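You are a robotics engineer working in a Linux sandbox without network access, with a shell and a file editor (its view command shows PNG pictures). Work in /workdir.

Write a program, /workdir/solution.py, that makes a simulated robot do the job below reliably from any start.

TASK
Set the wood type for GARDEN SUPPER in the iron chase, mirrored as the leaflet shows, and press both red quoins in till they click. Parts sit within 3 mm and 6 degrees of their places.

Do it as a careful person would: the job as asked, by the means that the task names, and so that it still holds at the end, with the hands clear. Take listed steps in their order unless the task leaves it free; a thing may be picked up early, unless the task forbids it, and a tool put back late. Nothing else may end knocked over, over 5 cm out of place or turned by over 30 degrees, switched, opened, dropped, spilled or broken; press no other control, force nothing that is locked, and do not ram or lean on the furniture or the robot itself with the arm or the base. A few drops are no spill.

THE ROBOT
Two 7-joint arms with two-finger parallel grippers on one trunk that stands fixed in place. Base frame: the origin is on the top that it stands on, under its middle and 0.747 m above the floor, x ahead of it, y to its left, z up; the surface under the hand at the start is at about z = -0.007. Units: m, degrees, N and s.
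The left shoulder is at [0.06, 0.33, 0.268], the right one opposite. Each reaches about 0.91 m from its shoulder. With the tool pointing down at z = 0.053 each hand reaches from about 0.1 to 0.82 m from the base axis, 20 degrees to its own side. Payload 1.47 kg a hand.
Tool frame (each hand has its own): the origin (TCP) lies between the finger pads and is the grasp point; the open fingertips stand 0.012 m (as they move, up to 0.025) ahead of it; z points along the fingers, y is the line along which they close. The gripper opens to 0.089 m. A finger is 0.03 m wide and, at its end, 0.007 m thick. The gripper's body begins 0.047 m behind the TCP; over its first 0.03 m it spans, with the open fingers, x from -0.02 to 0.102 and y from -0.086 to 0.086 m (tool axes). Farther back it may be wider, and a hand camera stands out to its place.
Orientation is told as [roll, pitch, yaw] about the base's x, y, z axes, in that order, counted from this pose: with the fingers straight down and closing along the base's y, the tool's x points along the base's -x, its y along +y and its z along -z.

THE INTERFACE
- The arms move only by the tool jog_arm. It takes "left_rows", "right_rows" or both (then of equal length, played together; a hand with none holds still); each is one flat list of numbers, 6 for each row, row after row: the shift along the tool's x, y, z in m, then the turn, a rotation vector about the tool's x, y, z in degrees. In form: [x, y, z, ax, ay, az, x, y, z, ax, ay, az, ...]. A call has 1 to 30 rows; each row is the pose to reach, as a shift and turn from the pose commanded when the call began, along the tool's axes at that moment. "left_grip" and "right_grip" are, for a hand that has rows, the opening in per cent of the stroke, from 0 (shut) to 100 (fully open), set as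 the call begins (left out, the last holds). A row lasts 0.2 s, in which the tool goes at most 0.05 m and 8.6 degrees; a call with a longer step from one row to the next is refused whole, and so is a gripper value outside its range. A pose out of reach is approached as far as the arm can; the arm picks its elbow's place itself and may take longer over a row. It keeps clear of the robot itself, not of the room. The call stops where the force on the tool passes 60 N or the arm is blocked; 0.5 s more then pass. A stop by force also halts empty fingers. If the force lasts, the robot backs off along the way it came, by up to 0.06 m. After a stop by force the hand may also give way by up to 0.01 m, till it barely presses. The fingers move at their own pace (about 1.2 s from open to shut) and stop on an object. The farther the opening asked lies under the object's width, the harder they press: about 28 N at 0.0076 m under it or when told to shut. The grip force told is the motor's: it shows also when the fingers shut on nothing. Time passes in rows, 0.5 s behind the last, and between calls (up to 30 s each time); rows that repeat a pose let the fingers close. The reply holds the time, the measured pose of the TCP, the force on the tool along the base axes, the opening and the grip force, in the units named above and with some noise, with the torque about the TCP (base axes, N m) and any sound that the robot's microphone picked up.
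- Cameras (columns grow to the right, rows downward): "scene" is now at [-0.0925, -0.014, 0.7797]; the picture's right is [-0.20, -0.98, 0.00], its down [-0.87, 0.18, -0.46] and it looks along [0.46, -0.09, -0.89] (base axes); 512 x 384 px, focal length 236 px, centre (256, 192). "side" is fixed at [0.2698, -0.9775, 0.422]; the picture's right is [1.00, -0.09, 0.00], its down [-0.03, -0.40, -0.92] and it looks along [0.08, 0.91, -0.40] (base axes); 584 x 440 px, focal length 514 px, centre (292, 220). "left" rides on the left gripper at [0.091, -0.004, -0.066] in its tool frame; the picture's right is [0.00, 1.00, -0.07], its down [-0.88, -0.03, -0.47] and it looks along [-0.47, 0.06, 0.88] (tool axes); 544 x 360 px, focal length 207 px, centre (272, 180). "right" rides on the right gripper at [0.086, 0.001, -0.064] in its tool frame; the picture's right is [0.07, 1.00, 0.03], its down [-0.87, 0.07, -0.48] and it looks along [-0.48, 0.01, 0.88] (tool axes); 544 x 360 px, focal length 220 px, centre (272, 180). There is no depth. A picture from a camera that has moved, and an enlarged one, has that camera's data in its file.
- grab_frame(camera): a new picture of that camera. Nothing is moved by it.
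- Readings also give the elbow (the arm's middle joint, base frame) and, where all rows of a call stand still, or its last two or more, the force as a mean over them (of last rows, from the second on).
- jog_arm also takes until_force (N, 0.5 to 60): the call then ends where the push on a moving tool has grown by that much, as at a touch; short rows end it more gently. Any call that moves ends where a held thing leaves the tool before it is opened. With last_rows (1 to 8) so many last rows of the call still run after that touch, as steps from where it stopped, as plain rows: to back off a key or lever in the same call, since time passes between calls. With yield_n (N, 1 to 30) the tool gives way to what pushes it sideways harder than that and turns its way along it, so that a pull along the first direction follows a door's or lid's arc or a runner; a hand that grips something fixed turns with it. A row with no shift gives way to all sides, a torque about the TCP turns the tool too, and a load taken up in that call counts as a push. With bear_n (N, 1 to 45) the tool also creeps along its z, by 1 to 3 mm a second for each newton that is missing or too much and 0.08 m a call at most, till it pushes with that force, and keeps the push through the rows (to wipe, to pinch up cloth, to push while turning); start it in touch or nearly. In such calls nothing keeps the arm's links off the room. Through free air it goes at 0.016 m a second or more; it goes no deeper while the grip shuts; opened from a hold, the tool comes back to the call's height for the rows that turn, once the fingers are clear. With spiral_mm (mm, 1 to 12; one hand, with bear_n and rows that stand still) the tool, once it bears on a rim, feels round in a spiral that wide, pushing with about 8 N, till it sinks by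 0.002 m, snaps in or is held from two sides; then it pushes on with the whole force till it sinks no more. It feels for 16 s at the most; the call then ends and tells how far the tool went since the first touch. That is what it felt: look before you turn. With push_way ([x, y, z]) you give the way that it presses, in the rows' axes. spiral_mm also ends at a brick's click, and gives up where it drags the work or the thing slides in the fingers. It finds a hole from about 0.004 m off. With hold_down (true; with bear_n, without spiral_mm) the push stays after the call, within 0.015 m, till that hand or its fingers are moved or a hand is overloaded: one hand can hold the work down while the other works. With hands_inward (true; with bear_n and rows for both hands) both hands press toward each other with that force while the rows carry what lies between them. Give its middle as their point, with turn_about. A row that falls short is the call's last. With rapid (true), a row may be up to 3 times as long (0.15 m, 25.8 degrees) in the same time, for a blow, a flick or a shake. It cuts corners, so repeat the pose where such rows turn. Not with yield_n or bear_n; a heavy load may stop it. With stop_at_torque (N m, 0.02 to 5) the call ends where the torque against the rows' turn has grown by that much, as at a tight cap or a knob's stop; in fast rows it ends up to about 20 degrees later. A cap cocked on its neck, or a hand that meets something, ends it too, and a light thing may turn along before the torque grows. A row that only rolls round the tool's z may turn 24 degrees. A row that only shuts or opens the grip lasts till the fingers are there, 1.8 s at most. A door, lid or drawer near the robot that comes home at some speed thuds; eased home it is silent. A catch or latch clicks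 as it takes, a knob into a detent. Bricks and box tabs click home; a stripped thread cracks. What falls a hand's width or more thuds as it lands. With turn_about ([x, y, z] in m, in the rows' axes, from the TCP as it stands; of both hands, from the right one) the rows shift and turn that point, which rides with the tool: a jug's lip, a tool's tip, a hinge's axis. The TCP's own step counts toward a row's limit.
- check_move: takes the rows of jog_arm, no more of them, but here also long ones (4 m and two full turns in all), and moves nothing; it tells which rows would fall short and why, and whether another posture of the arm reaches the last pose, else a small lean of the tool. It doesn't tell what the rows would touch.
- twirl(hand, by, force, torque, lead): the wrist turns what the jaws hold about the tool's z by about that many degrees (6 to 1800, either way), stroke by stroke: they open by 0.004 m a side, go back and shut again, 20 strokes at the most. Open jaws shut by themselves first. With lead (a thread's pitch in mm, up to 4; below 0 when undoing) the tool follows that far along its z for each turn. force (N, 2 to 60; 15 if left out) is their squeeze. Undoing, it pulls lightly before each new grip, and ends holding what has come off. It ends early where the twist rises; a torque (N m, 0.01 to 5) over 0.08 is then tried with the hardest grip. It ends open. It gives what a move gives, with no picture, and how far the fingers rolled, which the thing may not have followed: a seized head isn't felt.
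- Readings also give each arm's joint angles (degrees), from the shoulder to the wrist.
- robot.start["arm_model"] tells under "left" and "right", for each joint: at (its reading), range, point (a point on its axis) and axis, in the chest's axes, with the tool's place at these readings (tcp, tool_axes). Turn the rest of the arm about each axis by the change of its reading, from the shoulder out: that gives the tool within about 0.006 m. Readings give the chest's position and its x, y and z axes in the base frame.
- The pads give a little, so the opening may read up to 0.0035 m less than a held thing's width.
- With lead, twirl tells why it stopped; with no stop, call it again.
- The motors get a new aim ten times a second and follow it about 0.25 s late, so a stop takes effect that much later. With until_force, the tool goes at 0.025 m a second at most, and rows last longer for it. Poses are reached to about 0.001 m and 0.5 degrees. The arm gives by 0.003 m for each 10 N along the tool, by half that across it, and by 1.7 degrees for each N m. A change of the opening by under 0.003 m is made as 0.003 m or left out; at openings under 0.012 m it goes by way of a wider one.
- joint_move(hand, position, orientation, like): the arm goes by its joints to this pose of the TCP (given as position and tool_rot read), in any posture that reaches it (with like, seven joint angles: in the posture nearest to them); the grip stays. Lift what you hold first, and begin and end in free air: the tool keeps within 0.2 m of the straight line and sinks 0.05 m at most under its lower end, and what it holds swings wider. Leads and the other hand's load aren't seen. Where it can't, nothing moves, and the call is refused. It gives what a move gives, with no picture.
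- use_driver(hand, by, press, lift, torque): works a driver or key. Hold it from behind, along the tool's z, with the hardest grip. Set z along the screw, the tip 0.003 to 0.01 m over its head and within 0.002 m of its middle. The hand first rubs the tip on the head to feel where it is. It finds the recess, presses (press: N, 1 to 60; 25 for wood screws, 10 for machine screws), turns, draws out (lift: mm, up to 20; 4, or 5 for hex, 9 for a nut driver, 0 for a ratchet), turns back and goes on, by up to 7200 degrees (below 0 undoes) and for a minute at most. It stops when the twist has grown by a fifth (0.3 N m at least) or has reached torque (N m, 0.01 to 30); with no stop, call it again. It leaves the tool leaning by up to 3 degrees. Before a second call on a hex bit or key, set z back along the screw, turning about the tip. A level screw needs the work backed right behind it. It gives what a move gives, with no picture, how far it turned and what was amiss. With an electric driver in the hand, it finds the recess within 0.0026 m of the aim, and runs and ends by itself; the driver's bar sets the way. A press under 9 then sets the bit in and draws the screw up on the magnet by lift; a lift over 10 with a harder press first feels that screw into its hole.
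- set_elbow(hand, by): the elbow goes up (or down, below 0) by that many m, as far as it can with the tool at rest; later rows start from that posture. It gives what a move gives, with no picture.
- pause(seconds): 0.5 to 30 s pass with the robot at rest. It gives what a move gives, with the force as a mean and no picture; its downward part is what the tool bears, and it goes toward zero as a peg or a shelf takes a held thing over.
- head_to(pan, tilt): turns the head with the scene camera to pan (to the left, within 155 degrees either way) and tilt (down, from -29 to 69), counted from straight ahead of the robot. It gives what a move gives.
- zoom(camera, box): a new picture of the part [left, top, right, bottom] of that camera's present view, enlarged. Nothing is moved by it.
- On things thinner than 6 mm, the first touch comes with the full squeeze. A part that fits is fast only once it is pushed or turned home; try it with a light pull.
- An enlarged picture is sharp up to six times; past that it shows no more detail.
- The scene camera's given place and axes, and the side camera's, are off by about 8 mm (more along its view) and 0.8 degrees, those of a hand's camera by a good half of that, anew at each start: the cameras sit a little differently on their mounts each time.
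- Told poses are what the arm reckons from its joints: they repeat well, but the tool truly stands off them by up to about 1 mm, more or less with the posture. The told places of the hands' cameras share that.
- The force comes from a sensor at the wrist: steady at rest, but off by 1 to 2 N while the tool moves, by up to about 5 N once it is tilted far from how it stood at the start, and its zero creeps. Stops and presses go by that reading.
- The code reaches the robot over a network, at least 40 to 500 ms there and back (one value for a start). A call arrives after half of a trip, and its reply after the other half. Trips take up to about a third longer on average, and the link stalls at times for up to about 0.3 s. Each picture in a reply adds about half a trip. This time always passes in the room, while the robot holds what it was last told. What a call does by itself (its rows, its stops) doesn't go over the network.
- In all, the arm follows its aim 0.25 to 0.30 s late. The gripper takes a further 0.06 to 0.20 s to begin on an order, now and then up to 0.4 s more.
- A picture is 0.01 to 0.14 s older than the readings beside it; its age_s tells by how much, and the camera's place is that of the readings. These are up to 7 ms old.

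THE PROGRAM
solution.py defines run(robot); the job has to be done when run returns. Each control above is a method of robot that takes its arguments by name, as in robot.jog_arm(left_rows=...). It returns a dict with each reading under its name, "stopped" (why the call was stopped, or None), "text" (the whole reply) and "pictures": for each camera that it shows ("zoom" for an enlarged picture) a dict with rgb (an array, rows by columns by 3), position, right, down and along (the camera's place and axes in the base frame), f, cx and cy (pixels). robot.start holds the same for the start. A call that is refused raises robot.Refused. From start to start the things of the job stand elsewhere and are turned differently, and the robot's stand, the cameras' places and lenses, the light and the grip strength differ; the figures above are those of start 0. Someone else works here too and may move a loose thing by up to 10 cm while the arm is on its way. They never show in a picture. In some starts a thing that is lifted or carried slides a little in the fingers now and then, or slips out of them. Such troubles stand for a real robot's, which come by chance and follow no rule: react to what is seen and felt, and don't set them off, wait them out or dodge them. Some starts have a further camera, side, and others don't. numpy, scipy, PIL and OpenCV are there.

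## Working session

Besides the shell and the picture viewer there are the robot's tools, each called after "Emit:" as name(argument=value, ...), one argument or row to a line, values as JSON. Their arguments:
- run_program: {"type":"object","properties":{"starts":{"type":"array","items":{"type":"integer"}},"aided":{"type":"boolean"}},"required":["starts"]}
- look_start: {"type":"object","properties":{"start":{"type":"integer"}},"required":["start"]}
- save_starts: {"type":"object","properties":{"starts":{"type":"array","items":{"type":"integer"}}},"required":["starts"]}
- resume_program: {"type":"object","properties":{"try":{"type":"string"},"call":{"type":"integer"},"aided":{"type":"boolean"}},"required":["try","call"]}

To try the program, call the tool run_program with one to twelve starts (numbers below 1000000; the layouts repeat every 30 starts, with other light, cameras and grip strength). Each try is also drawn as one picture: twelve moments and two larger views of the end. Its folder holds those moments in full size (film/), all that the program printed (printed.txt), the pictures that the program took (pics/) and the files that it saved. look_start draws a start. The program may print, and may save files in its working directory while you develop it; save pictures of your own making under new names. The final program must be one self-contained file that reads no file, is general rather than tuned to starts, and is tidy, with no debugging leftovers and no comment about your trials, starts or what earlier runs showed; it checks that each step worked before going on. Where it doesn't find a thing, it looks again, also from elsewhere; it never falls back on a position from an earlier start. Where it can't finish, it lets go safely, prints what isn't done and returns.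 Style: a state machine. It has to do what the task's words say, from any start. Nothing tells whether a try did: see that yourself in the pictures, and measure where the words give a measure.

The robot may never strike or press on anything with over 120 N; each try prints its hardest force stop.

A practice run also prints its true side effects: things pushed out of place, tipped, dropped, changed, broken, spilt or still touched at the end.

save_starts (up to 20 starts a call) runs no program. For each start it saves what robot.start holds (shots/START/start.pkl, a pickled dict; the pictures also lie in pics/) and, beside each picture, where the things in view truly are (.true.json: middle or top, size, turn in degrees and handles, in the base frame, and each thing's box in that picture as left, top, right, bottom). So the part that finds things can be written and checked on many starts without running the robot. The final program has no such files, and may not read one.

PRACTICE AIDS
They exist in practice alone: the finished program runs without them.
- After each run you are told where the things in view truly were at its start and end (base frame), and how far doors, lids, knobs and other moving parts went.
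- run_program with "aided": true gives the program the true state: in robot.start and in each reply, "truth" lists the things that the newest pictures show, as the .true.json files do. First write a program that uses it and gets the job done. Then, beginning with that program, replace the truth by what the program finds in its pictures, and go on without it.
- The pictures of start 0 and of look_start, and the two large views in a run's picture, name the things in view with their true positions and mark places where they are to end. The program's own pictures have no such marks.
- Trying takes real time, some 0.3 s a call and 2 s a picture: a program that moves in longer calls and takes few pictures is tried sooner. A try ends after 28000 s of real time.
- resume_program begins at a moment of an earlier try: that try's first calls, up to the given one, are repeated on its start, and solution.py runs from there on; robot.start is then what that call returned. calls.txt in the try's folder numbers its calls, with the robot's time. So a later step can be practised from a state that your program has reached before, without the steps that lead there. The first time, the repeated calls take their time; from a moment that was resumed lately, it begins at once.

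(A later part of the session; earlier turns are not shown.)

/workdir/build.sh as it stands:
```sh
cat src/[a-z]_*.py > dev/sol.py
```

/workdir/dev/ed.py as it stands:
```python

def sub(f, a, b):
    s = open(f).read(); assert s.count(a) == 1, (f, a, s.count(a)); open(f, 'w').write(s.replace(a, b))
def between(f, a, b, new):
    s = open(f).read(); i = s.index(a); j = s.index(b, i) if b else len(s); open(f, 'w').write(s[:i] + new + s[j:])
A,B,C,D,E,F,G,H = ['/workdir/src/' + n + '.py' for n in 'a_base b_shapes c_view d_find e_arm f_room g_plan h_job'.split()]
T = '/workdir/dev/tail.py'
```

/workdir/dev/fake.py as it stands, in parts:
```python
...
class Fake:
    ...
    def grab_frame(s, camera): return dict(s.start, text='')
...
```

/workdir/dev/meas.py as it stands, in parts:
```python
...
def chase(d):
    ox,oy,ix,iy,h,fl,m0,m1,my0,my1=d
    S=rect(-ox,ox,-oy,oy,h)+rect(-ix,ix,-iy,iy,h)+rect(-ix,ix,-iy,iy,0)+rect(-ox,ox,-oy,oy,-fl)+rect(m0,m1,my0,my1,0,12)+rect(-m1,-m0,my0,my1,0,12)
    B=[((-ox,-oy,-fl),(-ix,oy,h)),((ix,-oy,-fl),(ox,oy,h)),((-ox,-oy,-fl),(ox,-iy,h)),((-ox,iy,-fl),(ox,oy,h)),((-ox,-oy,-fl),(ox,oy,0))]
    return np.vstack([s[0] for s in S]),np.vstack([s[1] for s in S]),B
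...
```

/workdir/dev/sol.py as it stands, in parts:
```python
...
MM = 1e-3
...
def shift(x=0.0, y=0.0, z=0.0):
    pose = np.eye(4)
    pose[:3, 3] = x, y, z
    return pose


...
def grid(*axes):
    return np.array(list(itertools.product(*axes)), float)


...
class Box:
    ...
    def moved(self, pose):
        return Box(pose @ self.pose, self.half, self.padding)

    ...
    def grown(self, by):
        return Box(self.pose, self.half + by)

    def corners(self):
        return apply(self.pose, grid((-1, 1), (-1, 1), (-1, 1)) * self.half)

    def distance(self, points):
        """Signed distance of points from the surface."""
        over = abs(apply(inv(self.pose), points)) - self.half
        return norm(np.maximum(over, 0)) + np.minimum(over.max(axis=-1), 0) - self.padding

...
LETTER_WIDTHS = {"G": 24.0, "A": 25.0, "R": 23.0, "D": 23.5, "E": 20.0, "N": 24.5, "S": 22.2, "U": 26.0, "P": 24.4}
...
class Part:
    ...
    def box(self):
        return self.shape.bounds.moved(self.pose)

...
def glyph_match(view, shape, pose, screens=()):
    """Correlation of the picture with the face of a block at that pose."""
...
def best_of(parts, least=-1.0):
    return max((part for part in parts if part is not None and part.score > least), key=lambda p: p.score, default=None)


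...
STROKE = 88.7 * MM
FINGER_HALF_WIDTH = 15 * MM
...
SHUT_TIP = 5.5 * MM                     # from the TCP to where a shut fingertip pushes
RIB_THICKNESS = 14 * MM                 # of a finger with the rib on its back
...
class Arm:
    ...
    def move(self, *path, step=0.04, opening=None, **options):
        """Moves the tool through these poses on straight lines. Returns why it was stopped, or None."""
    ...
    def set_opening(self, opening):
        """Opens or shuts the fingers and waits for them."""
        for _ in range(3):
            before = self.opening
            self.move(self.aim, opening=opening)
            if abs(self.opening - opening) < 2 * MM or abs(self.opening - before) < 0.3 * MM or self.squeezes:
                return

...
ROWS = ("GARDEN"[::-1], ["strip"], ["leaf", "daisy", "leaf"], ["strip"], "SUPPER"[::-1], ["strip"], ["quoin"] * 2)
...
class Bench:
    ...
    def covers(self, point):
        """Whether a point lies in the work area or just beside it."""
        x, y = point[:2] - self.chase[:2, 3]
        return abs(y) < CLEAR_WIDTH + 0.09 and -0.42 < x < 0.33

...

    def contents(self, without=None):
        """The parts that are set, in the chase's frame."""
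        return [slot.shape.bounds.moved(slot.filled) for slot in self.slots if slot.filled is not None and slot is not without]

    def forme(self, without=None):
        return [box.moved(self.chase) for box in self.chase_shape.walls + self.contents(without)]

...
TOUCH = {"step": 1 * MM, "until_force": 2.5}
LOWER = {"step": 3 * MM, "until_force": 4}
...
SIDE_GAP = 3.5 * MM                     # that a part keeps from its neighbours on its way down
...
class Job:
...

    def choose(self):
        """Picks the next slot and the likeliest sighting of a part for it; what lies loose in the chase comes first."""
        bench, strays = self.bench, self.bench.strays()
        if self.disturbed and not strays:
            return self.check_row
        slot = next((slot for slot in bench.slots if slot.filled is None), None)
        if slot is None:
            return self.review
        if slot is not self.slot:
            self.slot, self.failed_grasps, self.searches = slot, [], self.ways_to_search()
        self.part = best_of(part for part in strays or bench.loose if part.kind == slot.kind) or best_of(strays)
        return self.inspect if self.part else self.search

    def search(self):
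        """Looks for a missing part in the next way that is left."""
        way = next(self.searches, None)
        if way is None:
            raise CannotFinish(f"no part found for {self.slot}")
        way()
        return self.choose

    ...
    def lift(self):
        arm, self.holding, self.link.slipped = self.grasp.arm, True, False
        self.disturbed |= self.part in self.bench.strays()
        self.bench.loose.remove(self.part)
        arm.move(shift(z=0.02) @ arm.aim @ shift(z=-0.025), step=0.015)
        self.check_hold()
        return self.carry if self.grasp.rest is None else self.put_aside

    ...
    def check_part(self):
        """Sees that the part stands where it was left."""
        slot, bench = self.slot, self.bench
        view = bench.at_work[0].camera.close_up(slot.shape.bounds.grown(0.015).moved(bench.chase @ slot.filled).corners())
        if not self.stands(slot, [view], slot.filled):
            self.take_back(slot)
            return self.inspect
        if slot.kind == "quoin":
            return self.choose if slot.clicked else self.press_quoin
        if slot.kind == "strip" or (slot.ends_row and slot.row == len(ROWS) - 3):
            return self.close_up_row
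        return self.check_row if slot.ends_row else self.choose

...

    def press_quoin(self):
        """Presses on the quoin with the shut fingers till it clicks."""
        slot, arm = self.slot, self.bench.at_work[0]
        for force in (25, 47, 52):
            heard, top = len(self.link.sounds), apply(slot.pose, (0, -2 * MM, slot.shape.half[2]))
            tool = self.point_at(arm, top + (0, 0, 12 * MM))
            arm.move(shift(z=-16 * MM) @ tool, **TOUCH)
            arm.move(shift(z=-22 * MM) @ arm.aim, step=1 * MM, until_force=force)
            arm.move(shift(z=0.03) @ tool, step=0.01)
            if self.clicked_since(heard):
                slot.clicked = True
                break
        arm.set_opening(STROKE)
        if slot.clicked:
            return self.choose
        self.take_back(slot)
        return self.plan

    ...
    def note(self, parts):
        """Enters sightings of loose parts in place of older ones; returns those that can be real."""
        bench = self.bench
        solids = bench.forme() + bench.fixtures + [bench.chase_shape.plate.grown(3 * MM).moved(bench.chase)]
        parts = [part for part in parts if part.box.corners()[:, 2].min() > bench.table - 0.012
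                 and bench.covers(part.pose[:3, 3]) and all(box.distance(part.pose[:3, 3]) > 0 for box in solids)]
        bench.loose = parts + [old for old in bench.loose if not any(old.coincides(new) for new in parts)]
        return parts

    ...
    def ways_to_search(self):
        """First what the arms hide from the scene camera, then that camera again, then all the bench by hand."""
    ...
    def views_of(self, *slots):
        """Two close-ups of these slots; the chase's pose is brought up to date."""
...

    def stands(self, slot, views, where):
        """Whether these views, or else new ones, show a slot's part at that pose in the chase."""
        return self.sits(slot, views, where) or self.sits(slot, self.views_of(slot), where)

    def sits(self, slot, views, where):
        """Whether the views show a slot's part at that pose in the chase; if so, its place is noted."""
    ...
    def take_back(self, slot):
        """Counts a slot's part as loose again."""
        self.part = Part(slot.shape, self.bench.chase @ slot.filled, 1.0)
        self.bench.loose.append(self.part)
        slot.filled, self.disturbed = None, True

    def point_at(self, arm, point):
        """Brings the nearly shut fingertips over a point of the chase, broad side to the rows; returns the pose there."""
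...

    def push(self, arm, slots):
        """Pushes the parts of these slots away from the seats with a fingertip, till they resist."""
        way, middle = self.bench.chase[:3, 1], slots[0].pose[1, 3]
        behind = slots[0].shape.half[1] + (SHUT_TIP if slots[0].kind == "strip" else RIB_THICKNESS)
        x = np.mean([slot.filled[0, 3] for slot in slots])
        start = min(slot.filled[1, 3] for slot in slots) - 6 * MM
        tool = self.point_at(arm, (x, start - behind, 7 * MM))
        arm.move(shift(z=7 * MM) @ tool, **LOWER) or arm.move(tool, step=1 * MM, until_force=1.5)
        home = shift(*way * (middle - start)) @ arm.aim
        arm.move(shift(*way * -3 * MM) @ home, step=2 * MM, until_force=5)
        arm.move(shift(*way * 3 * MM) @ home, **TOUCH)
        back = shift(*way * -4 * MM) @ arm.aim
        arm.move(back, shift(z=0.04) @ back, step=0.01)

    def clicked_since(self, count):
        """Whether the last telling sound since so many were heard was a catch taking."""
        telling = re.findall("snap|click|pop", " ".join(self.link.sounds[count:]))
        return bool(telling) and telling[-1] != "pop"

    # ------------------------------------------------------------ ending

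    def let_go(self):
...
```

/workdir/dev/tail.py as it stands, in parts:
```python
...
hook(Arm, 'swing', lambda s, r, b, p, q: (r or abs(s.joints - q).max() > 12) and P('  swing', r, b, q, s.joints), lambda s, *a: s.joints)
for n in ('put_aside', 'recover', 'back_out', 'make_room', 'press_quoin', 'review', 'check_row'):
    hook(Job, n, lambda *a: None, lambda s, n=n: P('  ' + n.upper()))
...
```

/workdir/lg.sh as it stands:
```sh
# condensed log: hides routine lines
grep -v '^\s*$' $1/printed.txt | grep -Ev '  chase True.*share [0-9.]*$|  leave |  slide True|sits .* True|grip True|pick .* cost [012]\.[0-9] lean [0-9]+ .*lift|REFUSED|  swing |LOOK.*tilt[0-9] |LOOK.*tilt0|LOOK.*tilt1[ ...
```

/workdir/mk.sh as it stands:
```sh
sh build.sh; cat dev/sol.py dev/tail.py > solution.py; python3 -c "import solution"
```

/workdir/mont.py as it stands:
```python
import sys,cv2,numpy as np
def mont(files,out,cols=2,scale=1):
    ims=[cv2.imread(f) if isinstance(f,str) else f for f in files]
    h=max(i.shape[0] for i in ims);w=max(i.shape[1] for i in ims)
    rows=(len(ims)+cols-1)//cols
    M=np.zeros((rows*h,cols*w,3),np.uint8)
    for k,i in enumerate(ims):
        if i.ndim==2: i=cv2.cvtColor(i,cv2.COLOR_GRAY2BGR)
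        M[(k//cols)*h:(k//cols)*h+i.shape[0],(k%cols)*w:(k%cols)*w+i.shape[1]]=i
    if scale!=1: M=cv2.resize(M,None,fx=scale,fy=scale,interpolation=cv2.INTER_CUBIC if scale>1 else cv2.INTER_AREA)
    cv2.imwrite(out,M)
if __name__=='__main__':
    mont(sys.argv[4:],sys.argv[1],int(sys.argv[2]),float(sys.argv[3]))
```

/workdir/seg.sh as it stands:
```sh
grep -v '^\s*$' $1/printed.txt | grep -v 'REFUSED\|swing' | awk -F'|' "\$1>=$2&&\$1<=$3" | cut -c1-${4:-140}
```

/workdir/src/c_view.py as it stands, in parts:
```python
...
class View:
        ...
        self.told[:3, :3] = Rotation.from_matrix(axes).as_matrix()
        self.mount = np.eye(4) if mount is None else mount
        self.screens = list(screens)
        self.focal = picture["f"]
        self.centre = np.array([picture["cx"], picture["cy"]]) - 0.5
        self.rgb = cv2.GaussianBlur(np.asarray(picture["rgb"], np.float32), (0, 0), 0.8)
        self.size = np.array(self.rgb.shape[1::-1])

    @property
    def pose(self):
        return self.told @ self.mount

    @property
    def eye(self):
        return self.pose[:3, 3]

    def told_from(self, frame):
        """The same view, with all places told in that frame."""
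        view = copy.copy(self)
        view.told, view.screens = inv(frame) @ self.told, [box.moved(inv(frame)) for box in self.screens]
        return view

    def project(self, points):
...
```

Emit:
resume_program(
  try="025_start14",
  call=724,
  aided=true,
)

```text
start 14: the program crashed; ended at 1362 s after 1 calls; force stops 0; side effects: forme s6 is still touched; picture: runs/026_start14/film.png
truly, at the start (base frame, m): iron chase middle [0.326, -0.019, 0.006], turned -81.0 degrees; letter g block middle [0.136, 0.067, 0.008], turned -34.0 degrees; letter a block middle [0.438, 0.319, 0.014], turned 27.0 degrees; letter r block middle [0.353, 0.333, 0.014], turned 53.0 degrees; letter d block middle [0.403, 0.361, 0.014], turned -32.0 degrees; letter e block middle [0.344, 0.286, 0.014], turned -8.0 degrees; letter n block middle [0.482, 0.334, 0.014], turned -99.0 degrees; spacing strip middle [0.378, -0.222, 0.009], turned 97.0 degrees; leaf block middle [0.182, 0.232, 0.014], turned -72.0 degrees; daisy block middle [0.3, -0.364, 0.014], turned -152.0 degrees; leaf block middle [0.465, 0.117, 0.008], turned 101.0 degrees; spacing strip middle [0.187, -0.06, 0.003], turned -85.0 degrees; letter s block middle [0.502, -0.268, 0.014], turned -161.0 degrees; letter u block middle [0.415, -0.18, 0.014], turned -8.0 degrees; letter p block middle [0.237, 0.326, 0.014], turned 59.0 degrees; letter p block middle [0.087, 0.005, 0.008], turned -37.0 degrees
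truly, at the end (base frame, m): iron chase middle [0.325, -0.019, 0.006], turned -82.0 degrees; letter g block middle [0.381, -0.067, 0.016], turned -83.0 degrees; letter a block middle [0.379, -0.043, 0.016], turned -84.0 degrees; letter r block middle [0.293, 0.033, 0.016], turned -82.0 degrees; letter d block middle [0.375, 0.002, 0.016], turned -82.0 degrees; letter e block middle [0.295, 0.013, 0.016], turned -82.0 degrees; letter n block middle [0.369, 0.043, 0.016], turned -82.0 degrees; spacing strip middle [0.375, -0.221, 0.009], turned 98.0 degrees; leaf block middle [0.334, 0.023, 0.016], turned 96.0 degrees; daisy block middle [0.339, -0.016, 0.016], turned 96.0 degrees; leaf block middle [0.343, -0.057, 0.016], turned 96.0 degrees; spacing strip middle [0.355, -0.016, 0.011], turned 96.0 degrees; letter s block middle [0.499, -0.266, 0.06], turned -160.0 degrees; letter u block middle [0.304, -0.054, 0.016], turned -82.0 degrees; letter p block middle [0.297, -0.008, 0.016], turned -82.0 degrees; letter p block middle [0.3, -0.03, 0.016], turned -82.0 degrees
Traceback (most recent call last):
  File "solution.py", line 3, in run
    print(r["right_position"], r["left_position"])
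          ~^^^^^^^^^^^^^^^^^^
KeyError: 'right_position'
```

```bash
cd /workdir && cat > solution.py <<'E'
def run(robot):
    s = robot.start
    print({k: s[k] for k in s if "joint" in k or "position" in k or "rot" in k or k in ("stopped", "clock")})
    robot.grab_frame(camera="scene")
E
sh seg.sh runs/025_start14 185 412 100 | grep 'sits\|push' | tail -12
```

```text
227|419   sits strip True 0.85 [ 0.  -2.5 -0.3] [ 0.  -0.2 -0.4]
268|503   sits leaf True 0.83 [-0.6 -3.2  0. ] [ 0.   0.  -0.1]
292|542   sits daisy True 0.92 [ 0.1 -3.7  0. ] [0.  0.  0.1]
317|580   sits leaf True 0.84 [-1.4 -3.   0. ] [ 0.   0.  -0.4]
322|588   sits leaf True 0.88 [-0.7 -2.8 -0. ] [ 0.4 -0.   0.1]
322|588   sits daisy True 0.93 [-1.1 -3.5  0. ] [ 0.2 -0.8 -0.4]
322|588   sits leaf True 0.88 [-1.3 -3.   0.4] [ 0.1 -0.5 -0.4]
345|636   sits strip True 0.98 [  0.  -21.5   0. ] [0. 0. 0.]
353|651   push None [-32.4   7.2][0.1 0. ] [-8.2  7.4][-0.1  0.1] [-5.2  7. ][-1.8  0. ]* 1.7
359|662   sits strip True 0.82 [-0.   1.3  0.3] [-0.  -0.2  0. ]
382|708   sits R True 0.86 [-0.5 -2.6  0. ] [0.  0.  0.5]
403|738   sits E True 0.84 [-0.4 -3.3  0. ] [ 0.   0.  -0.2]
```

Emit:
resume_program(
  try="025_start14",
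  call=725,
)

```text
start 14: the program ran to its end; ended at 1364 s after 1 calls; force stops 0; side effects: forme s6 is still touched; picture: runs/027_start14/film.png
truly, at the start (base frame, m): iron chase middle [0.326, -0.019, 0.006], turned -81.0 degrees; letter g block middle [0.136, 0.067, 0.008], turned -34.0 degrees; letter a block middle [0.438, 0.319, 0.014], turned 27.0 degrees; letter r block middle [0.353, 0.333, 0.014], turned 53.0 degrees; letter d block middle [0.403, 0.361, 0.014], turned -32.0 degrees; letter e block middle [0.344, 0.286, 0.014], turned -8.0 degrees; letter n block middle [0.482, 0.334, 0.014], turned -99.0 degrees; spacing strip middle [0.378, -0.222, 0.009], turned 97.0 degrees; leaf block middle [0.182, 0.232, 0.014], turned -72.0 degrees; daisy block middle [0.3, -0.364, 0.014], turned -152.0 degrees; leaf block middle [0.465, 0.117, 0.008], turned 101.0 degrees; spacing strip middle [0.187, -0.06, 0.003], turned -85.0 degrees; letter s block middle [0.502, -0.268, 0.014], turned -161.0 degrees; letter u block middle [0.415, -0.18, 0.014], turned -8.0 degrees; letter p block middle [0.237, 0.326, 0.014], turned 59.0 degrees; letter p block middle [0.087, 0.005, 0.008], turned -37.0 degrees
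truly, at the end (base frame, m): iron chase middle [0.324, -0.019, 0.006], turned -82.0 degrees; letter g block middle [0.365, -0.069, 0.016], turned -82.0 degrees; letter a block middle [0.348, -0.048, 0.016], turned -82.0 degrees; letter r block middle [0.264, 0.029, 0.016], turned -82.0 degrees; letter d block middle [0.342, -0.003, 0.016], turned -82.0 degrees; letter e block middle [0.267, 0.008, 0.016], turned -82.0 degrees; letter n block middle [0.354, 0.041, 0.016], turned -82.0 degrees; spacing strip middle [0.375, -0.221, 0.009], turned 98.0 degrees; leaf block middle [0.302, 0.019, 0.016], turned 98.0 degrees; daisy block middle [0.308, -0.022, 0.016], turned 98.0 degrees; leaf block middle [0.313, -0.061, 0.016], turned 98.0 degrees; spacing strip middle [0.324, -0.02, 0.011], turned 98.0 degrees; letter s block middle [0.307, -0.081, 0.058], turned -82.0 degrees; letter u block middle [0.276, -0.059, 0.016], turned -82.0 degrees; letter p block middle [0.27, -0.012, 0.016], turned -82.0 degrees; letter p block middle [0.273, -0.035, 0.016], turned -82.0 degrees
{'stopped': None, 'clock': 1363.4, 'left_position': [0.3097, 0.3996, 0.3983], 'left_tool_rot': [-0.1, -0.1, 180.0], 'left_joint angles': [-14.6, -39.7, -0.5, 122.8, -0.4, 97.0, -15.1], 'right_position': [0.3079, -0.0884, 0.0845], 'right_tool_rot': [-0.2, -0.2, -82.2], 'right_joint angles': [43.0, -8.3, 1.3, 152.8, 0.2, 35.8, -53.7], 'chest position': [-0.0001, -0.0, 0.268]}
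```

```bash
cd /workdir && cat > solution.py <<'E'
def run(robot):
    s = robot.pause(seconds=4)
    print({k: s[k] for k in s if k.startswith("right") and ("joint" in k or "position" in k or "rot" in k)})
E
```

```text
(no output)
```

Emit:
resume_program(
  try="025_start14",
  call=724,
)

```text
start 14: the program ran to its end; ended at 1366 s after 1 calls; force stops 0; side effects: forme s6 is still touched; picture: runs/028_start14/film.png
truly, at the start (base frame, m): iron chase middle [0.326, -0.019, 0.006], turned -81.0 degrees; letter g block middle [0.136, 0.067, 0.008], turned -34.0 degrees; letter a block middle [0.438, 0.319, 0.014], turned 27.0 degrees; letter r block middle [0.353, 0.333, 0.014], turned 53.0 degrees; letter d block middle [0.403, 0.361, 0.014], turned -32.0 degrees; letter e block middle [0.344, 0.286, 0.014], turned -8.0 degrees; letter n block middle [0.482, 0.334, 0.014], turned -99.0 degrees; spacing strip middle [0.378, -0.222, 0.009], turned 97.0 degrees; leaf block middle [0.182, 0.232, 0.014], turned -72.0 degrees; daisy block middle [0.3, -0.364, 0.014], turned -152.0 degrees; leaf block middle [0.465, 0.117, 0.008], turned 101.0 degrees; spacing strip middle [0.187, -0.06, 0.003], turned -85.0 degrees; letter s block middle [0.502, -0.268, 0.014], turned -161.0 degrees; letter u block middle [0.415, -0.18, 0.014], turned -8.0 degrees; letter p block middle [0.237, 0.326, 0.014], turned 59.0 degrees; letter p block middle [0.087, 0.005, 0.008], turned -37.0 degrees
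truly, at the end (base frame, m): iron chase middle [0.325, -0.019, 0.006], turned -82.0 degrees; letter g block middle [0.381, -0.067, 0.016], turned -83.0 degrees; letter a block middle [0.379, -0.043, 0.016], turned -84.0 degrees; letter r block middle [0.293, 0.033, 0.016], turned -82.0 degrees; letter d block middle [0.375, 0.002, 0.016], turned -82.0 degrees; letter e block middle [0.295, 0.013, 0.016], turned -82.0 degrees; letter n block middle [0.369, 0.043, 0.016], turned -82.0 degrees; spacing strip middle [0.375, -0.221, 0.009], turned 98.0 degrees; leaf block middle [0.334, 0.023, 0.016], turned 96.0 degrees; daisy block middle [0.339, -0.016, 0.016], turned 96.0 degrees; leaf block middle [0.343, -0.057, 0.016], turned 96.0 degrees; spacing strip middle [0.355, -0.016, 0.011], turned 96.0 degrees; letter s block middle [0.499, -0.266, 0.059], turned -160.0 degrees; letter u block middle [0.304, -0.054, 0.016], turned -82.0 degrees; letter p block middle [0.297, -0.008, 0.016], turned -82.0 degrees; letter p block middle [0.3, -0.03, 0.016], turned -82.0 degrees
{'right_position': [0.4918, -0.2687, 0.0858], 'right_tool_rot': [-0.2, 0.0, -160.0], 'right_joint angles': [10.5, 6.8, -2.5, 134.8, 0.8, 38.5, -12.6]}
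```

```bash
cd /workdir && cat > solution.py <<'E'
def run(robot):
    robot.jog_arm(right_rows=[0,0,-.04,0,0,0, 0,0,-.08,0,0,0])
    robot.joint_move(hand="right", position=[0.3079, -0.0884, 0.165], orientation=[0, 0, -82.2])
    robot.jog_arm(right_rows=[0,0,.04,0,0,0, 0,0,.08,0,0,0])
    robot.pause(seconds=2)
E
```

```text
(no output)
```

Emit:
resume_program(
  try="025_start14",
  call=724,
)

```text
start 14: the program ran to its end; ended at 1368 s after 4 calls; force stops 0; side effects: forme s6 is still touched; picture: runs/029_start14/film.png
truly, at the start (base frame, m): iron chase middle [0.326, -0.019, 0.006], turned -81.0 degrees; letter g block middle [0.136, 0.067, 0.008], turned -34.0 degrees; letter a block middle [0.438, 0.319, 0.014], turned 27.0 degrees; letter r block middle [0.353, 0.333, 0.014], turned 53.0 degrees; letter d block middle [0.403, 0.361, 0.014], turned -32.0 degrees; letter e block middle [0.344, 0.286, 0.014], turned -8.0 degrees; letter n block middle [0.482, 0.334, 0.014], turned -99.0 degrees; spacing strip middle [0.378, -0.222, 0.009], turned 97.0 degrees; leaf block middle [0.182, 0.232, 0.014], turned -72.0 degrees; daisy block middle [0.3, -0.364, 0.014], turned -152.0 degrees; leaf block middle [0.465, 0.117, 0.008], turned 101.0 degrees; spacing strip middle [0.187, -0.06, 0.003], turned -85.0 degrees; letter s block middle [0.502, -0.268, 0.014], turned -161.0 degrees; letter u block middle [0.415, -0.18, 0.014], turned -8.0 degrees; letter p block middle [0.237, 0.326, 0.014], turned 59.0 degrees; letter p block middle [0.087, 0.005, 0.008], turned -37.0 degrees
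truly, at the end (base frame, m): iron chase middle [0.325, -0.019, 0.006], turned -82.0 degrees; letter g block middle [0.381, -0.067, 0.016], turned -83.0 degrees; letter a block middle [0.379, -0.043, 0.016], turned -84.0 degrees; letter r block middle [0.293, 0.033, 0.016], turned -82.0 degrees; letter d block middle [0.375, 0.002, 0.016], turned -82.0 degrees; letter e block middle [0.295, 0.013, 0.016], turned -82.0 degrees; letter n block middle [0.369, 0.043, 0.016], turned -82.0 degrees; spacing strip middle [0.375, -0.221, 0.009], turned 98.0 degrees; leaf block middle [0.334, 0.023, 0.016], turned 96.0 degrees; daisy block middle [0.339, -0.016, 0.016], turned 96.0 degrees; leaf block middle [0.343, -0.057, 0.016], turned 96.0 degrees; spacing strip middle [0.355, -0.016, 0.011], turned 96.0 degrees; letter s block middle [0.307, -0.08, 0.059], turned -82.0 degrees; letter u block middle [0.304, -0.054, 0.016], turned -82.0 degrees; letter p block middle [0.297, -0.008, 0.016], turned -82.0 degrees; letter p block middle [0.3, -0.03, 0.016], turned -82.0 degrees
```

```bash
cd /workdir && cat > solution.py <<'E'
def run(robot):
    robot.jog_arm(right_rows=[0,0,-.025,0,0,0])
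    r = robot.joint_move(hand="right", position=[0.3079, -0.0884, 0.110], orientation=[0, 0, -82.2], like=[44.3, -8.3, 0, 152.8, 0.2, 35.8, -53.7])
    print(r["text"][:300])
    robot.pause(seconds=2)
E
```

```text
(no output)
```

Emit:
resume_program(
  try="025_start14",
  call=724,
)

```text
start 14: the program ran to its end; ended at 1367 s after 3 calls; force stops 0; side effects: forme s6 is still touched; picture: runs/030_start14/film.png
truly, at the start (base frame, m): iron chase middle [0.326, -0.019, 0.006], turned -81.0 degrees; letter g block middle [0.136, 0.067, 0.008], turned -34.0 degrees; letter a block middle [0.438, 0.319, 0.014], turned 27.0 degrees; letter r block middle [0.353, 0.333, 0.014], turned 53.0 degrees; letter d block middle [0.403, 0.361, 0.014], turned -32.0 degrees; letter e block middle [0.344, 0.286, 0.014], turned -8.0 degrees; letter n block middle [0.482, 0.334, 0.014], turned -99.0 degrees; spacing strip middle [0.378, -0.222, 0.009], turned 97.0 degrees; leaf block middle [0.182, 0.232, 0.014], turned -72.0 degrees; daisy block middle [0.3, -0.364, 0.014], turned -152.0 degrees; leaf block middle [0.465, 0.117, 0.008], turned 101.0 degrees; spacing strip middle [0.187, -0.06, 0.003], turned -85.0 degrees; letter s block middle [0.502, -0.268, 0.014], turned -161.0 degrees; letter u block middle [0.415, -0.18, 0.014], turned -8.0 degrees; letter p block middle [0.237, 0.326, 0.014], turned 59.0 degrees; letter p block middle [0.087, 0.005, 0.008], turned -37.0 degrees
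truly, at the end (base frame, m): iron chase middle [0.325, -0.019, 0.006], turned -82.0 degrees; letter g block middle [0.365, -0.069, 0.016], turned -82.0 degrees; letter a block middle [0.349, -0.048, 0.016], turned -82.0 degrees; letter r block middle [0.265, 0.029, 0.016], turned -82.0 degrees; letter d block middle [0.343, -0.003, 0.016], turned -80.0 degrees; letter e block middle [0.268, 0.008, 0.016], turned -82.0 degrees; letter n block middle [0.355, 0.041, 0.016], turned -82.0 degrees; spacing strip middle [0.375, -0.221, 0.009], turned 98.0 degrees; leaf block middle [0.303, 0.019, 0.016], turned 98.0 degrees; daisy block middle [0.309, -0.022, 0.016], turned 98.0 degrees; leaf block middle [0.314, -0.061, 0.016], turned 98.0 degrees; spacing strip middle [0.324, -0.02, 0.011], turned 98.0 degrees; letter s block middle [0.307, -0.081, 0.083], turned -82.0 degrees; letter u block middle [0.277, -0.06, 0.016], turned -82.0 degrees; letter p block middle [0.271, -0.013, 0.016], turned -82.0 degrees; letter p block middle [0.274, -0.036, 0.016], turned -82.0 degrees
clock: 1364.2
left_position: [0.3097, 0.3996, 0.3983]
left_tool_rot: [-0.1, -0.1, 180.0]
left_ft_force: [0.3, -0.2, 0.0]
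left_torque: [0.05, 0.05, -0.03]
left_gripper_width: 0.0884
left_grasp_force: 0.0
left_joint angles: [-14.6, -39.7, -0.5, 122.8, -0.4, 97.0, -15.1]
left_elbow: [-0.0819, 0.2931, 0
```

```bash
cd /workdir && python3 - <<'E'
import sys; sys.path.insert(0,'dev')
from ed import *
between(H, "    def choose(self):", "    def search(self):", '''    def choose(self):
        """Picks the next slot and the likeliest sighting of a part for it; what lies loose in the chase comes first."""
        bench, strays = self.bench, self.bench.strays()
        if self.disturbed:
            return self.check_forme
        slot = next((slot for slot in bench.slots if slot.filled is None), None)
        if slot is None:
            return self.review
        if slot is not self.slot:
            self.slot, self.failed_grasps, self.searches = slot, [], self.ways_to_search()
        self.part = best_of(part for part in strays or bench.loose if part.kind == slot.kind) or best_of(strays)
        self.disturbed = bool(strays)
        return self.inspect if self.part else self.search

''')
between(H, """        if slot.kind == "strip" or (slot.ends_row and slot.row == len(ROWS) - 3):""", "    def press_quoin(self):", '''        if slot.kind == "strip":
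            return self.close_up_row
        return self.check_forme if slot.ends_row else self.choose

    def check_forme(self):
        """Sees where the set blocks are. Those that have slid are pushed back; from one that is lost on, all is set anew."""
        bench, filled, front = self.bench, self.bench.filled(), self.bench.front_row()
        views = self.views_of(*bench.slots)
        lost = [slot for slot in filled if slot.shape.relief and not self.find_in_lane(slot, views)]
        bench.drag_strips()
        bench.loose = [part for part in bench.loose if bench.has_room_for(part)]
        self.disturbed = False
        if not filled or bench.strays() or front[0].kind == "quoin":
            return self.choose
        slid = min(slot.lag for slot in filled) < -2 * SIDE_GAP
        pushes_askew = front[0].row > 0 and front[-1].pose[0, 3] + front[-1].shape.half[0] < 10 * MM
        if lost or (slid and pushes_askew):
            for slot in filled[filled.index((lost or front)[0]):]:
                self.take_back(slot)
            return self.choose
        if front[0].kind == "strip":
            front[0].filled = shift(y=-bench.room_left()) @ front[0].pose
        last_letters = front[-1].ends_row and front[0].row == len(ROWS) - 3
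        return self.close_up_row if slid or last_letters or front[0].kind == "strip" else self.choose

    def close_up_row(self):
        """Pushes the newest row, and all behind it, up to the far wall, and feels and sees that it is there."""
        bench = self.bench
        row = loose = bench.front_row()
        count = 2 if row[0].kind in LETTER_WIDTHS else 1
        for _ in range(3):
            arm = bench.at_work[0]
            groups = [row[k:k + count] for k in range(0, len(row), count)]
            short = [slot for group in groups if set(group) & set(loose) and not self.push(arm, group) for slot in group]
            arm.set_opening(STROKE)
            for slot in () if short else bench.filled()[:-len(row)]:
                slot.filled = slot.pose
            views = self.views_of(*row)
            loose = [slot for slot in row if (slot in short and slot.kind == "strip") or not self.stands(slot, views, slot.pose)]
            if not loose:
                return self.choose
        for slot in row[row.index(loose[0]):]:
            self.take_back(slot)
        return self.choose

''')
sub(H, "        self.disturbed |= self.part in self.bench.strays()\n", "")
between(H, "        solids = bench.forme() + bench.fixtures", "        bench.loose = parts + [old", "        parts = [part for part in parts if bench.has_room_for(part)]\n")
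sub(H, '''    def stands(self, slot, views, where):''', '''    def find_in_lane(self, slot, views):
        """Whether a set block stands where it was, or has only slid to or from the seats; its place is noted."""
        if self.sits(slot, views, slot.filled):
            return True
        offsets = grid(np.arange(-3, 4, 1.5) * MM, np.arange(2 * MM, -self.bench.room_left() - 0.01, -1.5 * MM))
        guess = max((shift(*offset) @ slot.pose for offset in offsets),
                    key=lambda pose: sum(glyph_match(view, slot.shape, self.bench.chase @ pose) for view in views))
        return self.sits(slot, views, guess) or self.sits(slot, self.views_of(slot), slot.filled)

    def stands(self, slot, views, where):''')
between(H, "    def push(self, arm, slots):", "    def clicked_since(", '''    def push(self, arm, slots):
        """Pushes the parts of these slots away from the seats with a fingertip; returns whether they went all the way."""
        way, middle = self.bench.chase[:3, 1], slots[0].pose[1, 3]
        behind = slots[0].shape.half[1] + (SHUT_TIP if slots[0].kind == "strip" else RIB_THICKNESS)
        widest = self.bench.chase_shape.inner[0] - FINGER_HALF_WIDTH - 3 * MM
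        x = np.clip(np.mean([slot.filled[0, 3] for slot in slots]), -widest, widest)
        start = min(slot.filled[1, 3] for slot in slots) - 6 * MM
        tool = self.point_at(arm, (x, start - behind, 7 * MM))
        if arm.move(shift(z=7 * MM) @ tool, **LOWER) or arm.move(tool, step=1 * MM, until_force=1.5):
            arm.move(shift(z=0.4 * MM) @ arm.aim)
        home = shift(*way * (middle - start)) @ arm.aim
        for _ in range(2):
            if not arm.move(shift(*way * -3 * MM) @ home, step=2 * MM, until_force=5):
                break
        arm.move(shift(*way * 3 * MM) @ home, **TOUCH)
        arrived = (home - arm.pose)[:3, 3] @ way < 4 * MM
        back = shift(*way * -4 * MM) @ arm.aim
        arm.move(back, shift(z=0.04) @ back, step=0.01)
        return arrived

''')
between(F, "    def contents(self, without=None):", "    def forme(self", '''    def has_room_for(self, part):
        """Whether a sighting can be that of a loose part: in the work area, on the table and inside nothing else."""
        solids = self.forme() + self.fixtures + [self.chase_shape.plate.grown(3 * MM).moved(self.chase)]
        return (part.box.corners()[:, 2].min() > self.table - 0.012 and self.covers(part.pose[:3, 3])
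                and all(box.distance(part.pose[:3, 3]) > 0 for box in solids))

    def filled(self):
        return [slot for slot in self.slots if slot.filled is not None]

    def front_row(self):
        """The filled slots of the newest row."""
        filled = self.filled()
        return [slot for slot in filled if slot.row == filled[-1].row]

    def room_left(self):
        """How far the newest row could slide from its place toward the near wall."""
        slot = self.filled()[-1]
        return slot.pose[1, 3] - slot.shape.half[1] + self.chase_shape.inner[1]

    def drag_strips(self):
        """Notes each strip as lagging at least as much as the blocks behind it."""
        for strip in (slot for slot in self.filled() if slot.kind == "strip"):
            strip.filled = shift(y=min(slot.lag for slot in self.filled() if 0 <= strip.row - slot.row < 2)) @ strip.pose

    def contents(self, without=None):
        """The parts that are set, in the chase's frame."""
        return [slot.shape.bounds.moved(slot.filled) for slot in self.filled() if slot is not without]

''')
sub(F, '''    @property
    def rim(self):''', '''    @property
    def lag(self):
        """How far the part is from its place along y; below zero toward the seats."""
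        return (self.filled - self.pose)[1, 3]

    @property
    def rim(self):''')
sub(T, "'check_row'", "'check_forme'")
E
sed -i 's/|PRESS_Q|/|PRESS_Q|CHECK_FORME|/; s/|  push |/|  push True|/' lg.sh; sh mk.sh; sh lg.sh runs/025_start26 170 | grep -B3 -A5 'STOP.*\(force\|N\b\)' | head -24; sh seg.sh runs/025_start14 879 900 200; grep -h survey runs/025_start14/printed.txt | head -1 | sed 's/.*leaflet/leaflet/'
```

```text
621|1155 LOOK strip 6.1 -> None
639|1218 LOOK strip 6.1 -> None
694|1354   push None [-28.4  10.7][-0.4  0. ]* [-7.8 10.9][-0.2  0.1] [-6.8 11.6][-0.4  1. ]* 2.9
730|1416   STOP jog_arm stopped in row 5 (left hand): the force on the tool passed its limit at 60 N (the readings are from after the stop)
742|1445   TAKEBACK quoin 7.1
747|1455   pick left cost 1.0 lean 0 open 7.0 w 51.5/51.8 -> aside 1
760|1473   CHECK_ROW
Done: the type is set and both quoins have clicked.
real 1981 cpu 260 set 20
879|1761   pick left cost 4.2 lean 0 open 4.5 w 18.8/18.7 -> aside 1
880|1762   PUT_ASIDE
889|1774   STOP jog_arm stopped in row 9 (left hand): the arm was blocked (forearm on something outside); the commanded pose is now the measured one
892|1779   NOGO left [420.  254.8  73.5] [ 12.4  -7.5   1.9 155.1  -8.7  28.4 110.6] [ 11.8  -2.8   0.  149.3  -0.   33.5 101.8]
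895|1782   UNFOLD [ 11.8  -8.2   1.6 152.6  -6.   33.  110.4] [ 11.6  -9.    1.9 153.6  -6.8  31.6 111.8]
900|1788   STOP jog_arm stopped in row 9 (left hand): the arm was blocked (forearm on something outside); the commanded pose is now the measured one
leaflet [552.6 -10.8  -2.6]
```

```bash
cd /workdir && sh seg.sh runs/025_start26 700 862 130 | cut -c1-130; ls runs/025_start26/v07[12]*.png runs/025_start14/v08[89]*.png runs/025_start14/v090*.png| tr '\n' ' ' | sed 's/runs.025_start..//g'; python3 mont.py /tmp/m.png 4 0.6 runs/025_start26/v0717.png $(ls runs/025_start26/v072*.png | head -1) $(ls runs/025_start14/v089*.png runs/025_start14/v090*.png 2>/dev/null | head -1) runs/025_start14/film/09_1759s.png
```

```text
700|1360   chase True [323.7  28.8   3.4] -87.01 share 0.23
700|1360   sits strip True 0.76 [-1.2  1.6 -0.5] [-0.  -0.2 -0. ]
704|1364 LOOK quoin (row 7, place 1) -> quoin 0.73 [ 236 -232   11] yaw17 tilt0
712|1384   pick left cost 1.5 lean 0 open 7.0 w 51.5/51.8 -> lift
716|1390   grip True score 0.88 1 [-0.1  0.3 -0.7] [-0.2  0.8 -0. ] tip 13.5 at -0 1
717|1390   chase True [322.   25.8   3.2] -87.03 share 0.36
721|1399   leave [ 1.   1.2 -0.2] [ 0.5 -0.  -0.4]
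725|1404   sits quoin True 0.88 [1. 2. 0.] [ 0.  0. -0.]
725|1404   PRESS_QUOIN
730|1416   STOP jog_arm stopped in row 5 (left hand): the force on the tool passed its limit at 60 N (the readings are from after 
742|1445   TAKEBACK quoin (row 7, place 1)
747|1455   pick left cost 1.0 lean 0 open 7.0 w 51.5/51.8 -> aside 1
748|1456   PUT_ASIDE
760|1473 LOOK quoin (row 7, place 1) -> quoin 0.75 [180 -34   5] yaw90 tilt0
760|1473   CHECK_ROW
765|1479   chase True [321.9  29.    2.7] -87.09 share 0.22
765|1479   sits strip True 0.88 [-0.6  1.7 -0. ] [-0.  -0.1 -0. ]
769|1482 LOOK quoin (row 7, place 1) -> quoin 0.92 [107 -34   5] yaw125 tilt0
774|1496   pick left cost 0.7 lean 0 open 7.0 w 51.5/51.8 -> lift
779|1506   grip True score 0.75 45 [-0.2 -0.3  0.5] [-0.1  2.2  0.2] tip 14.5 at -0 2
780|1506   chase True [322.1  29.1   2.6] -87.08 share 0.35
784|1515   leave [ 0.2  1.  -0.4] [ 0.6 -0.1 -0.1]
788|1520   sits quoin True 0.85 [0.2 1.4 0. ] [ 0.   0.  -0.2]
788|1520   PRESS_QUOIN
793|1532   HEARD heard: snap
799|1542 LOOK quoin (row 7, place 2) -> quoin 0.76 [180 -34   4] yaw90 tilt0
804|1555   pick left cost 0.8 lean 0 open 7.0 w 51.5/51.8 -> lift
809|1563   grip True score 0.79 1 [-0.4 -0.5  0.3] [-0.1  2.1  0.2] tip 13.7 at -0 2
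810|1563   chase True [322.4  29.    2.4] -87.11 share 0.29
814|1572   leave [0.4 1.  0.1] [ 0.7 -0.   0. ]
818|1577   sits quoin True 0.66 [-0.2  1.2  0. ] [ 0.   0.  -0.1]
818|1577   PRESS_QUOIN
823|1590   HEARD heard: snap
825|1594   REVIEW
830|1600   chase True [321.7  28.9   2.6] -87.10 share 0.64
830|1600   sits N True 0.93 [-0.2  0.2  0.1] [-0.7  0.2  0.3]
830|1600   sits E True 0.92 [-0.1  0.4  0.1] [ 0.2 -2.3  0.1]
830|1600   sits D True 0.95 [-0.6  0.2  0.2] [-0.3 -1.2  0. ]
830|1600   sits R True 0.92 [-1.7  0.2  0. ] [-0.2  1.6 -0.1]
830|1600   sits A True 0.94 [-1.9  0.2  0.2] [0.2 1.3 0.1]
830|1600   sits G True 0.92 [-1.8  0.2  0.2] [-0.2  0.1  0. ]
835|1604   chase True [322.2  28.6   2.6] -87.08 share 0.28
835|1604   sits strip True 0.72 [-0.1  0.3  0.3] [-0.  -0.4 -0.1]
840|1609   chase True [322.   28.6   2.6] -87.11 share 0.55
840|1609   sits leaf True 0.90 [-0.5  0.7  0.1] [-0.4  0.1  0.1]
840|1609   sits daisy True 0.93 [-1.   0.7  0.1] [-0.2 -0.1  0. ]
840|1609   sits leaf True 0.90 [-0.9  0.7  0.4] [-0.3 -0.3 -0. ]
845|1612   chase True [322.   28.7   2.6] -87.14 share 0.35
845|1612   sits strip True 0.47 [ 0.1  0.9 -0.3] [-0.  -0.2 -0. ]
850|1617   chase True [322.2  28.8   2.5] -87.12 share 0.31
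850|1617   sits R True 0.93 [0.  1.3 0.3] [-0.3 -0.1  0. ]
850|1617   sits E True 0.90 [-0.5  1.5  0.3] [0.6 0.5 0.1]
850|1617   sits P True 0.92 [-0.4  1.4  0.4] [ 0.5 -1.2  0.4]
850|1617   sits P True 0.92 [-1.2  1.2  0.4] [-0.5  1.  -0.4]
850|1617   sits U True 0.94 [-0.9  1.3  0.6] [-0.7 -0.9 -0.1]
850|1617   sits S True 0.92 [-0.2  1.2  0.7] [-0.2 -0.2 -0.1]
855|1621   chase True [322.1  28.6   2.5] -87.14 share 0.22
855|1621   sits strip True 0.93 [-0.3  1.5  0.5] [ 0.  -0.2  0. ]
860|1625   chase True [321.9  28.7   2.4] -87.13 share 0.36
860|1625   sits quoin True 0.83 [-0.2 -0.5  1.3] [-4.2  0.8  0.4]
860|1625   sits quoin True 0.87 [-0.3  0.4  1.7] [ 0.2 -0.4  0. ]
/v0716.png /v0717.png /v0725.png ls: cannot access 'runs/025_start14/v08[89]*.png': No such file or directory
ls: cannot access 'runs/025_start14/v090*.png': No such file or directory
```

View /tmp/m.png

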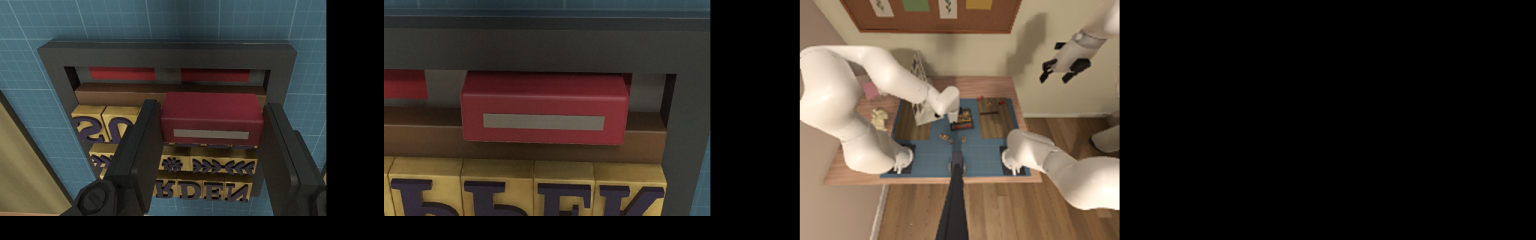

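```bash
cd /workdir && ls && wc -l src/* && cat build.sh mk.sh && cat dev/ed.py
```

```text
build.sh
dev
lg.sh
mk.sh
mont.py
pics
q.png
runs
seg.sh
shots
solution.py
src
src_022
start0
tools_truth.py
   131 src/a_base.py
   230 src/b_shapes.py
   338 src/c_view.py
   338 src/d_find.py
   231 src/e_arm.py
   304 src/f_room.py
   189 src/g_plan.py
   723 src/h_job.py
  2484 total
cat src/[a-z]_*.py > dev/sol.py
sh build.sh; cat dev/sol.py dev/tail.py > solution.py; python3 -c "import solution"

def sub(f, a, b):
    s = open(f).read(); assert s.count(a) == 1, (f, a, s.count(a)); open(f, 'w').write(s.replace(a, b))
def between(f, a, b, new):
    s = open(f).read(); i = s.index(a); j = s.index(b, i) if b else len(s); open(f, 'w').write(s[:i] + new + s[j:])
A,B,C,D,E,F,G,H = ['/workdir/src/' + n + '.py' for n in 'a_base b_shapes c_view d_find e_arm f_room g_plan h_job'.split()]
T = '/workdir/dev/tail.py'
```

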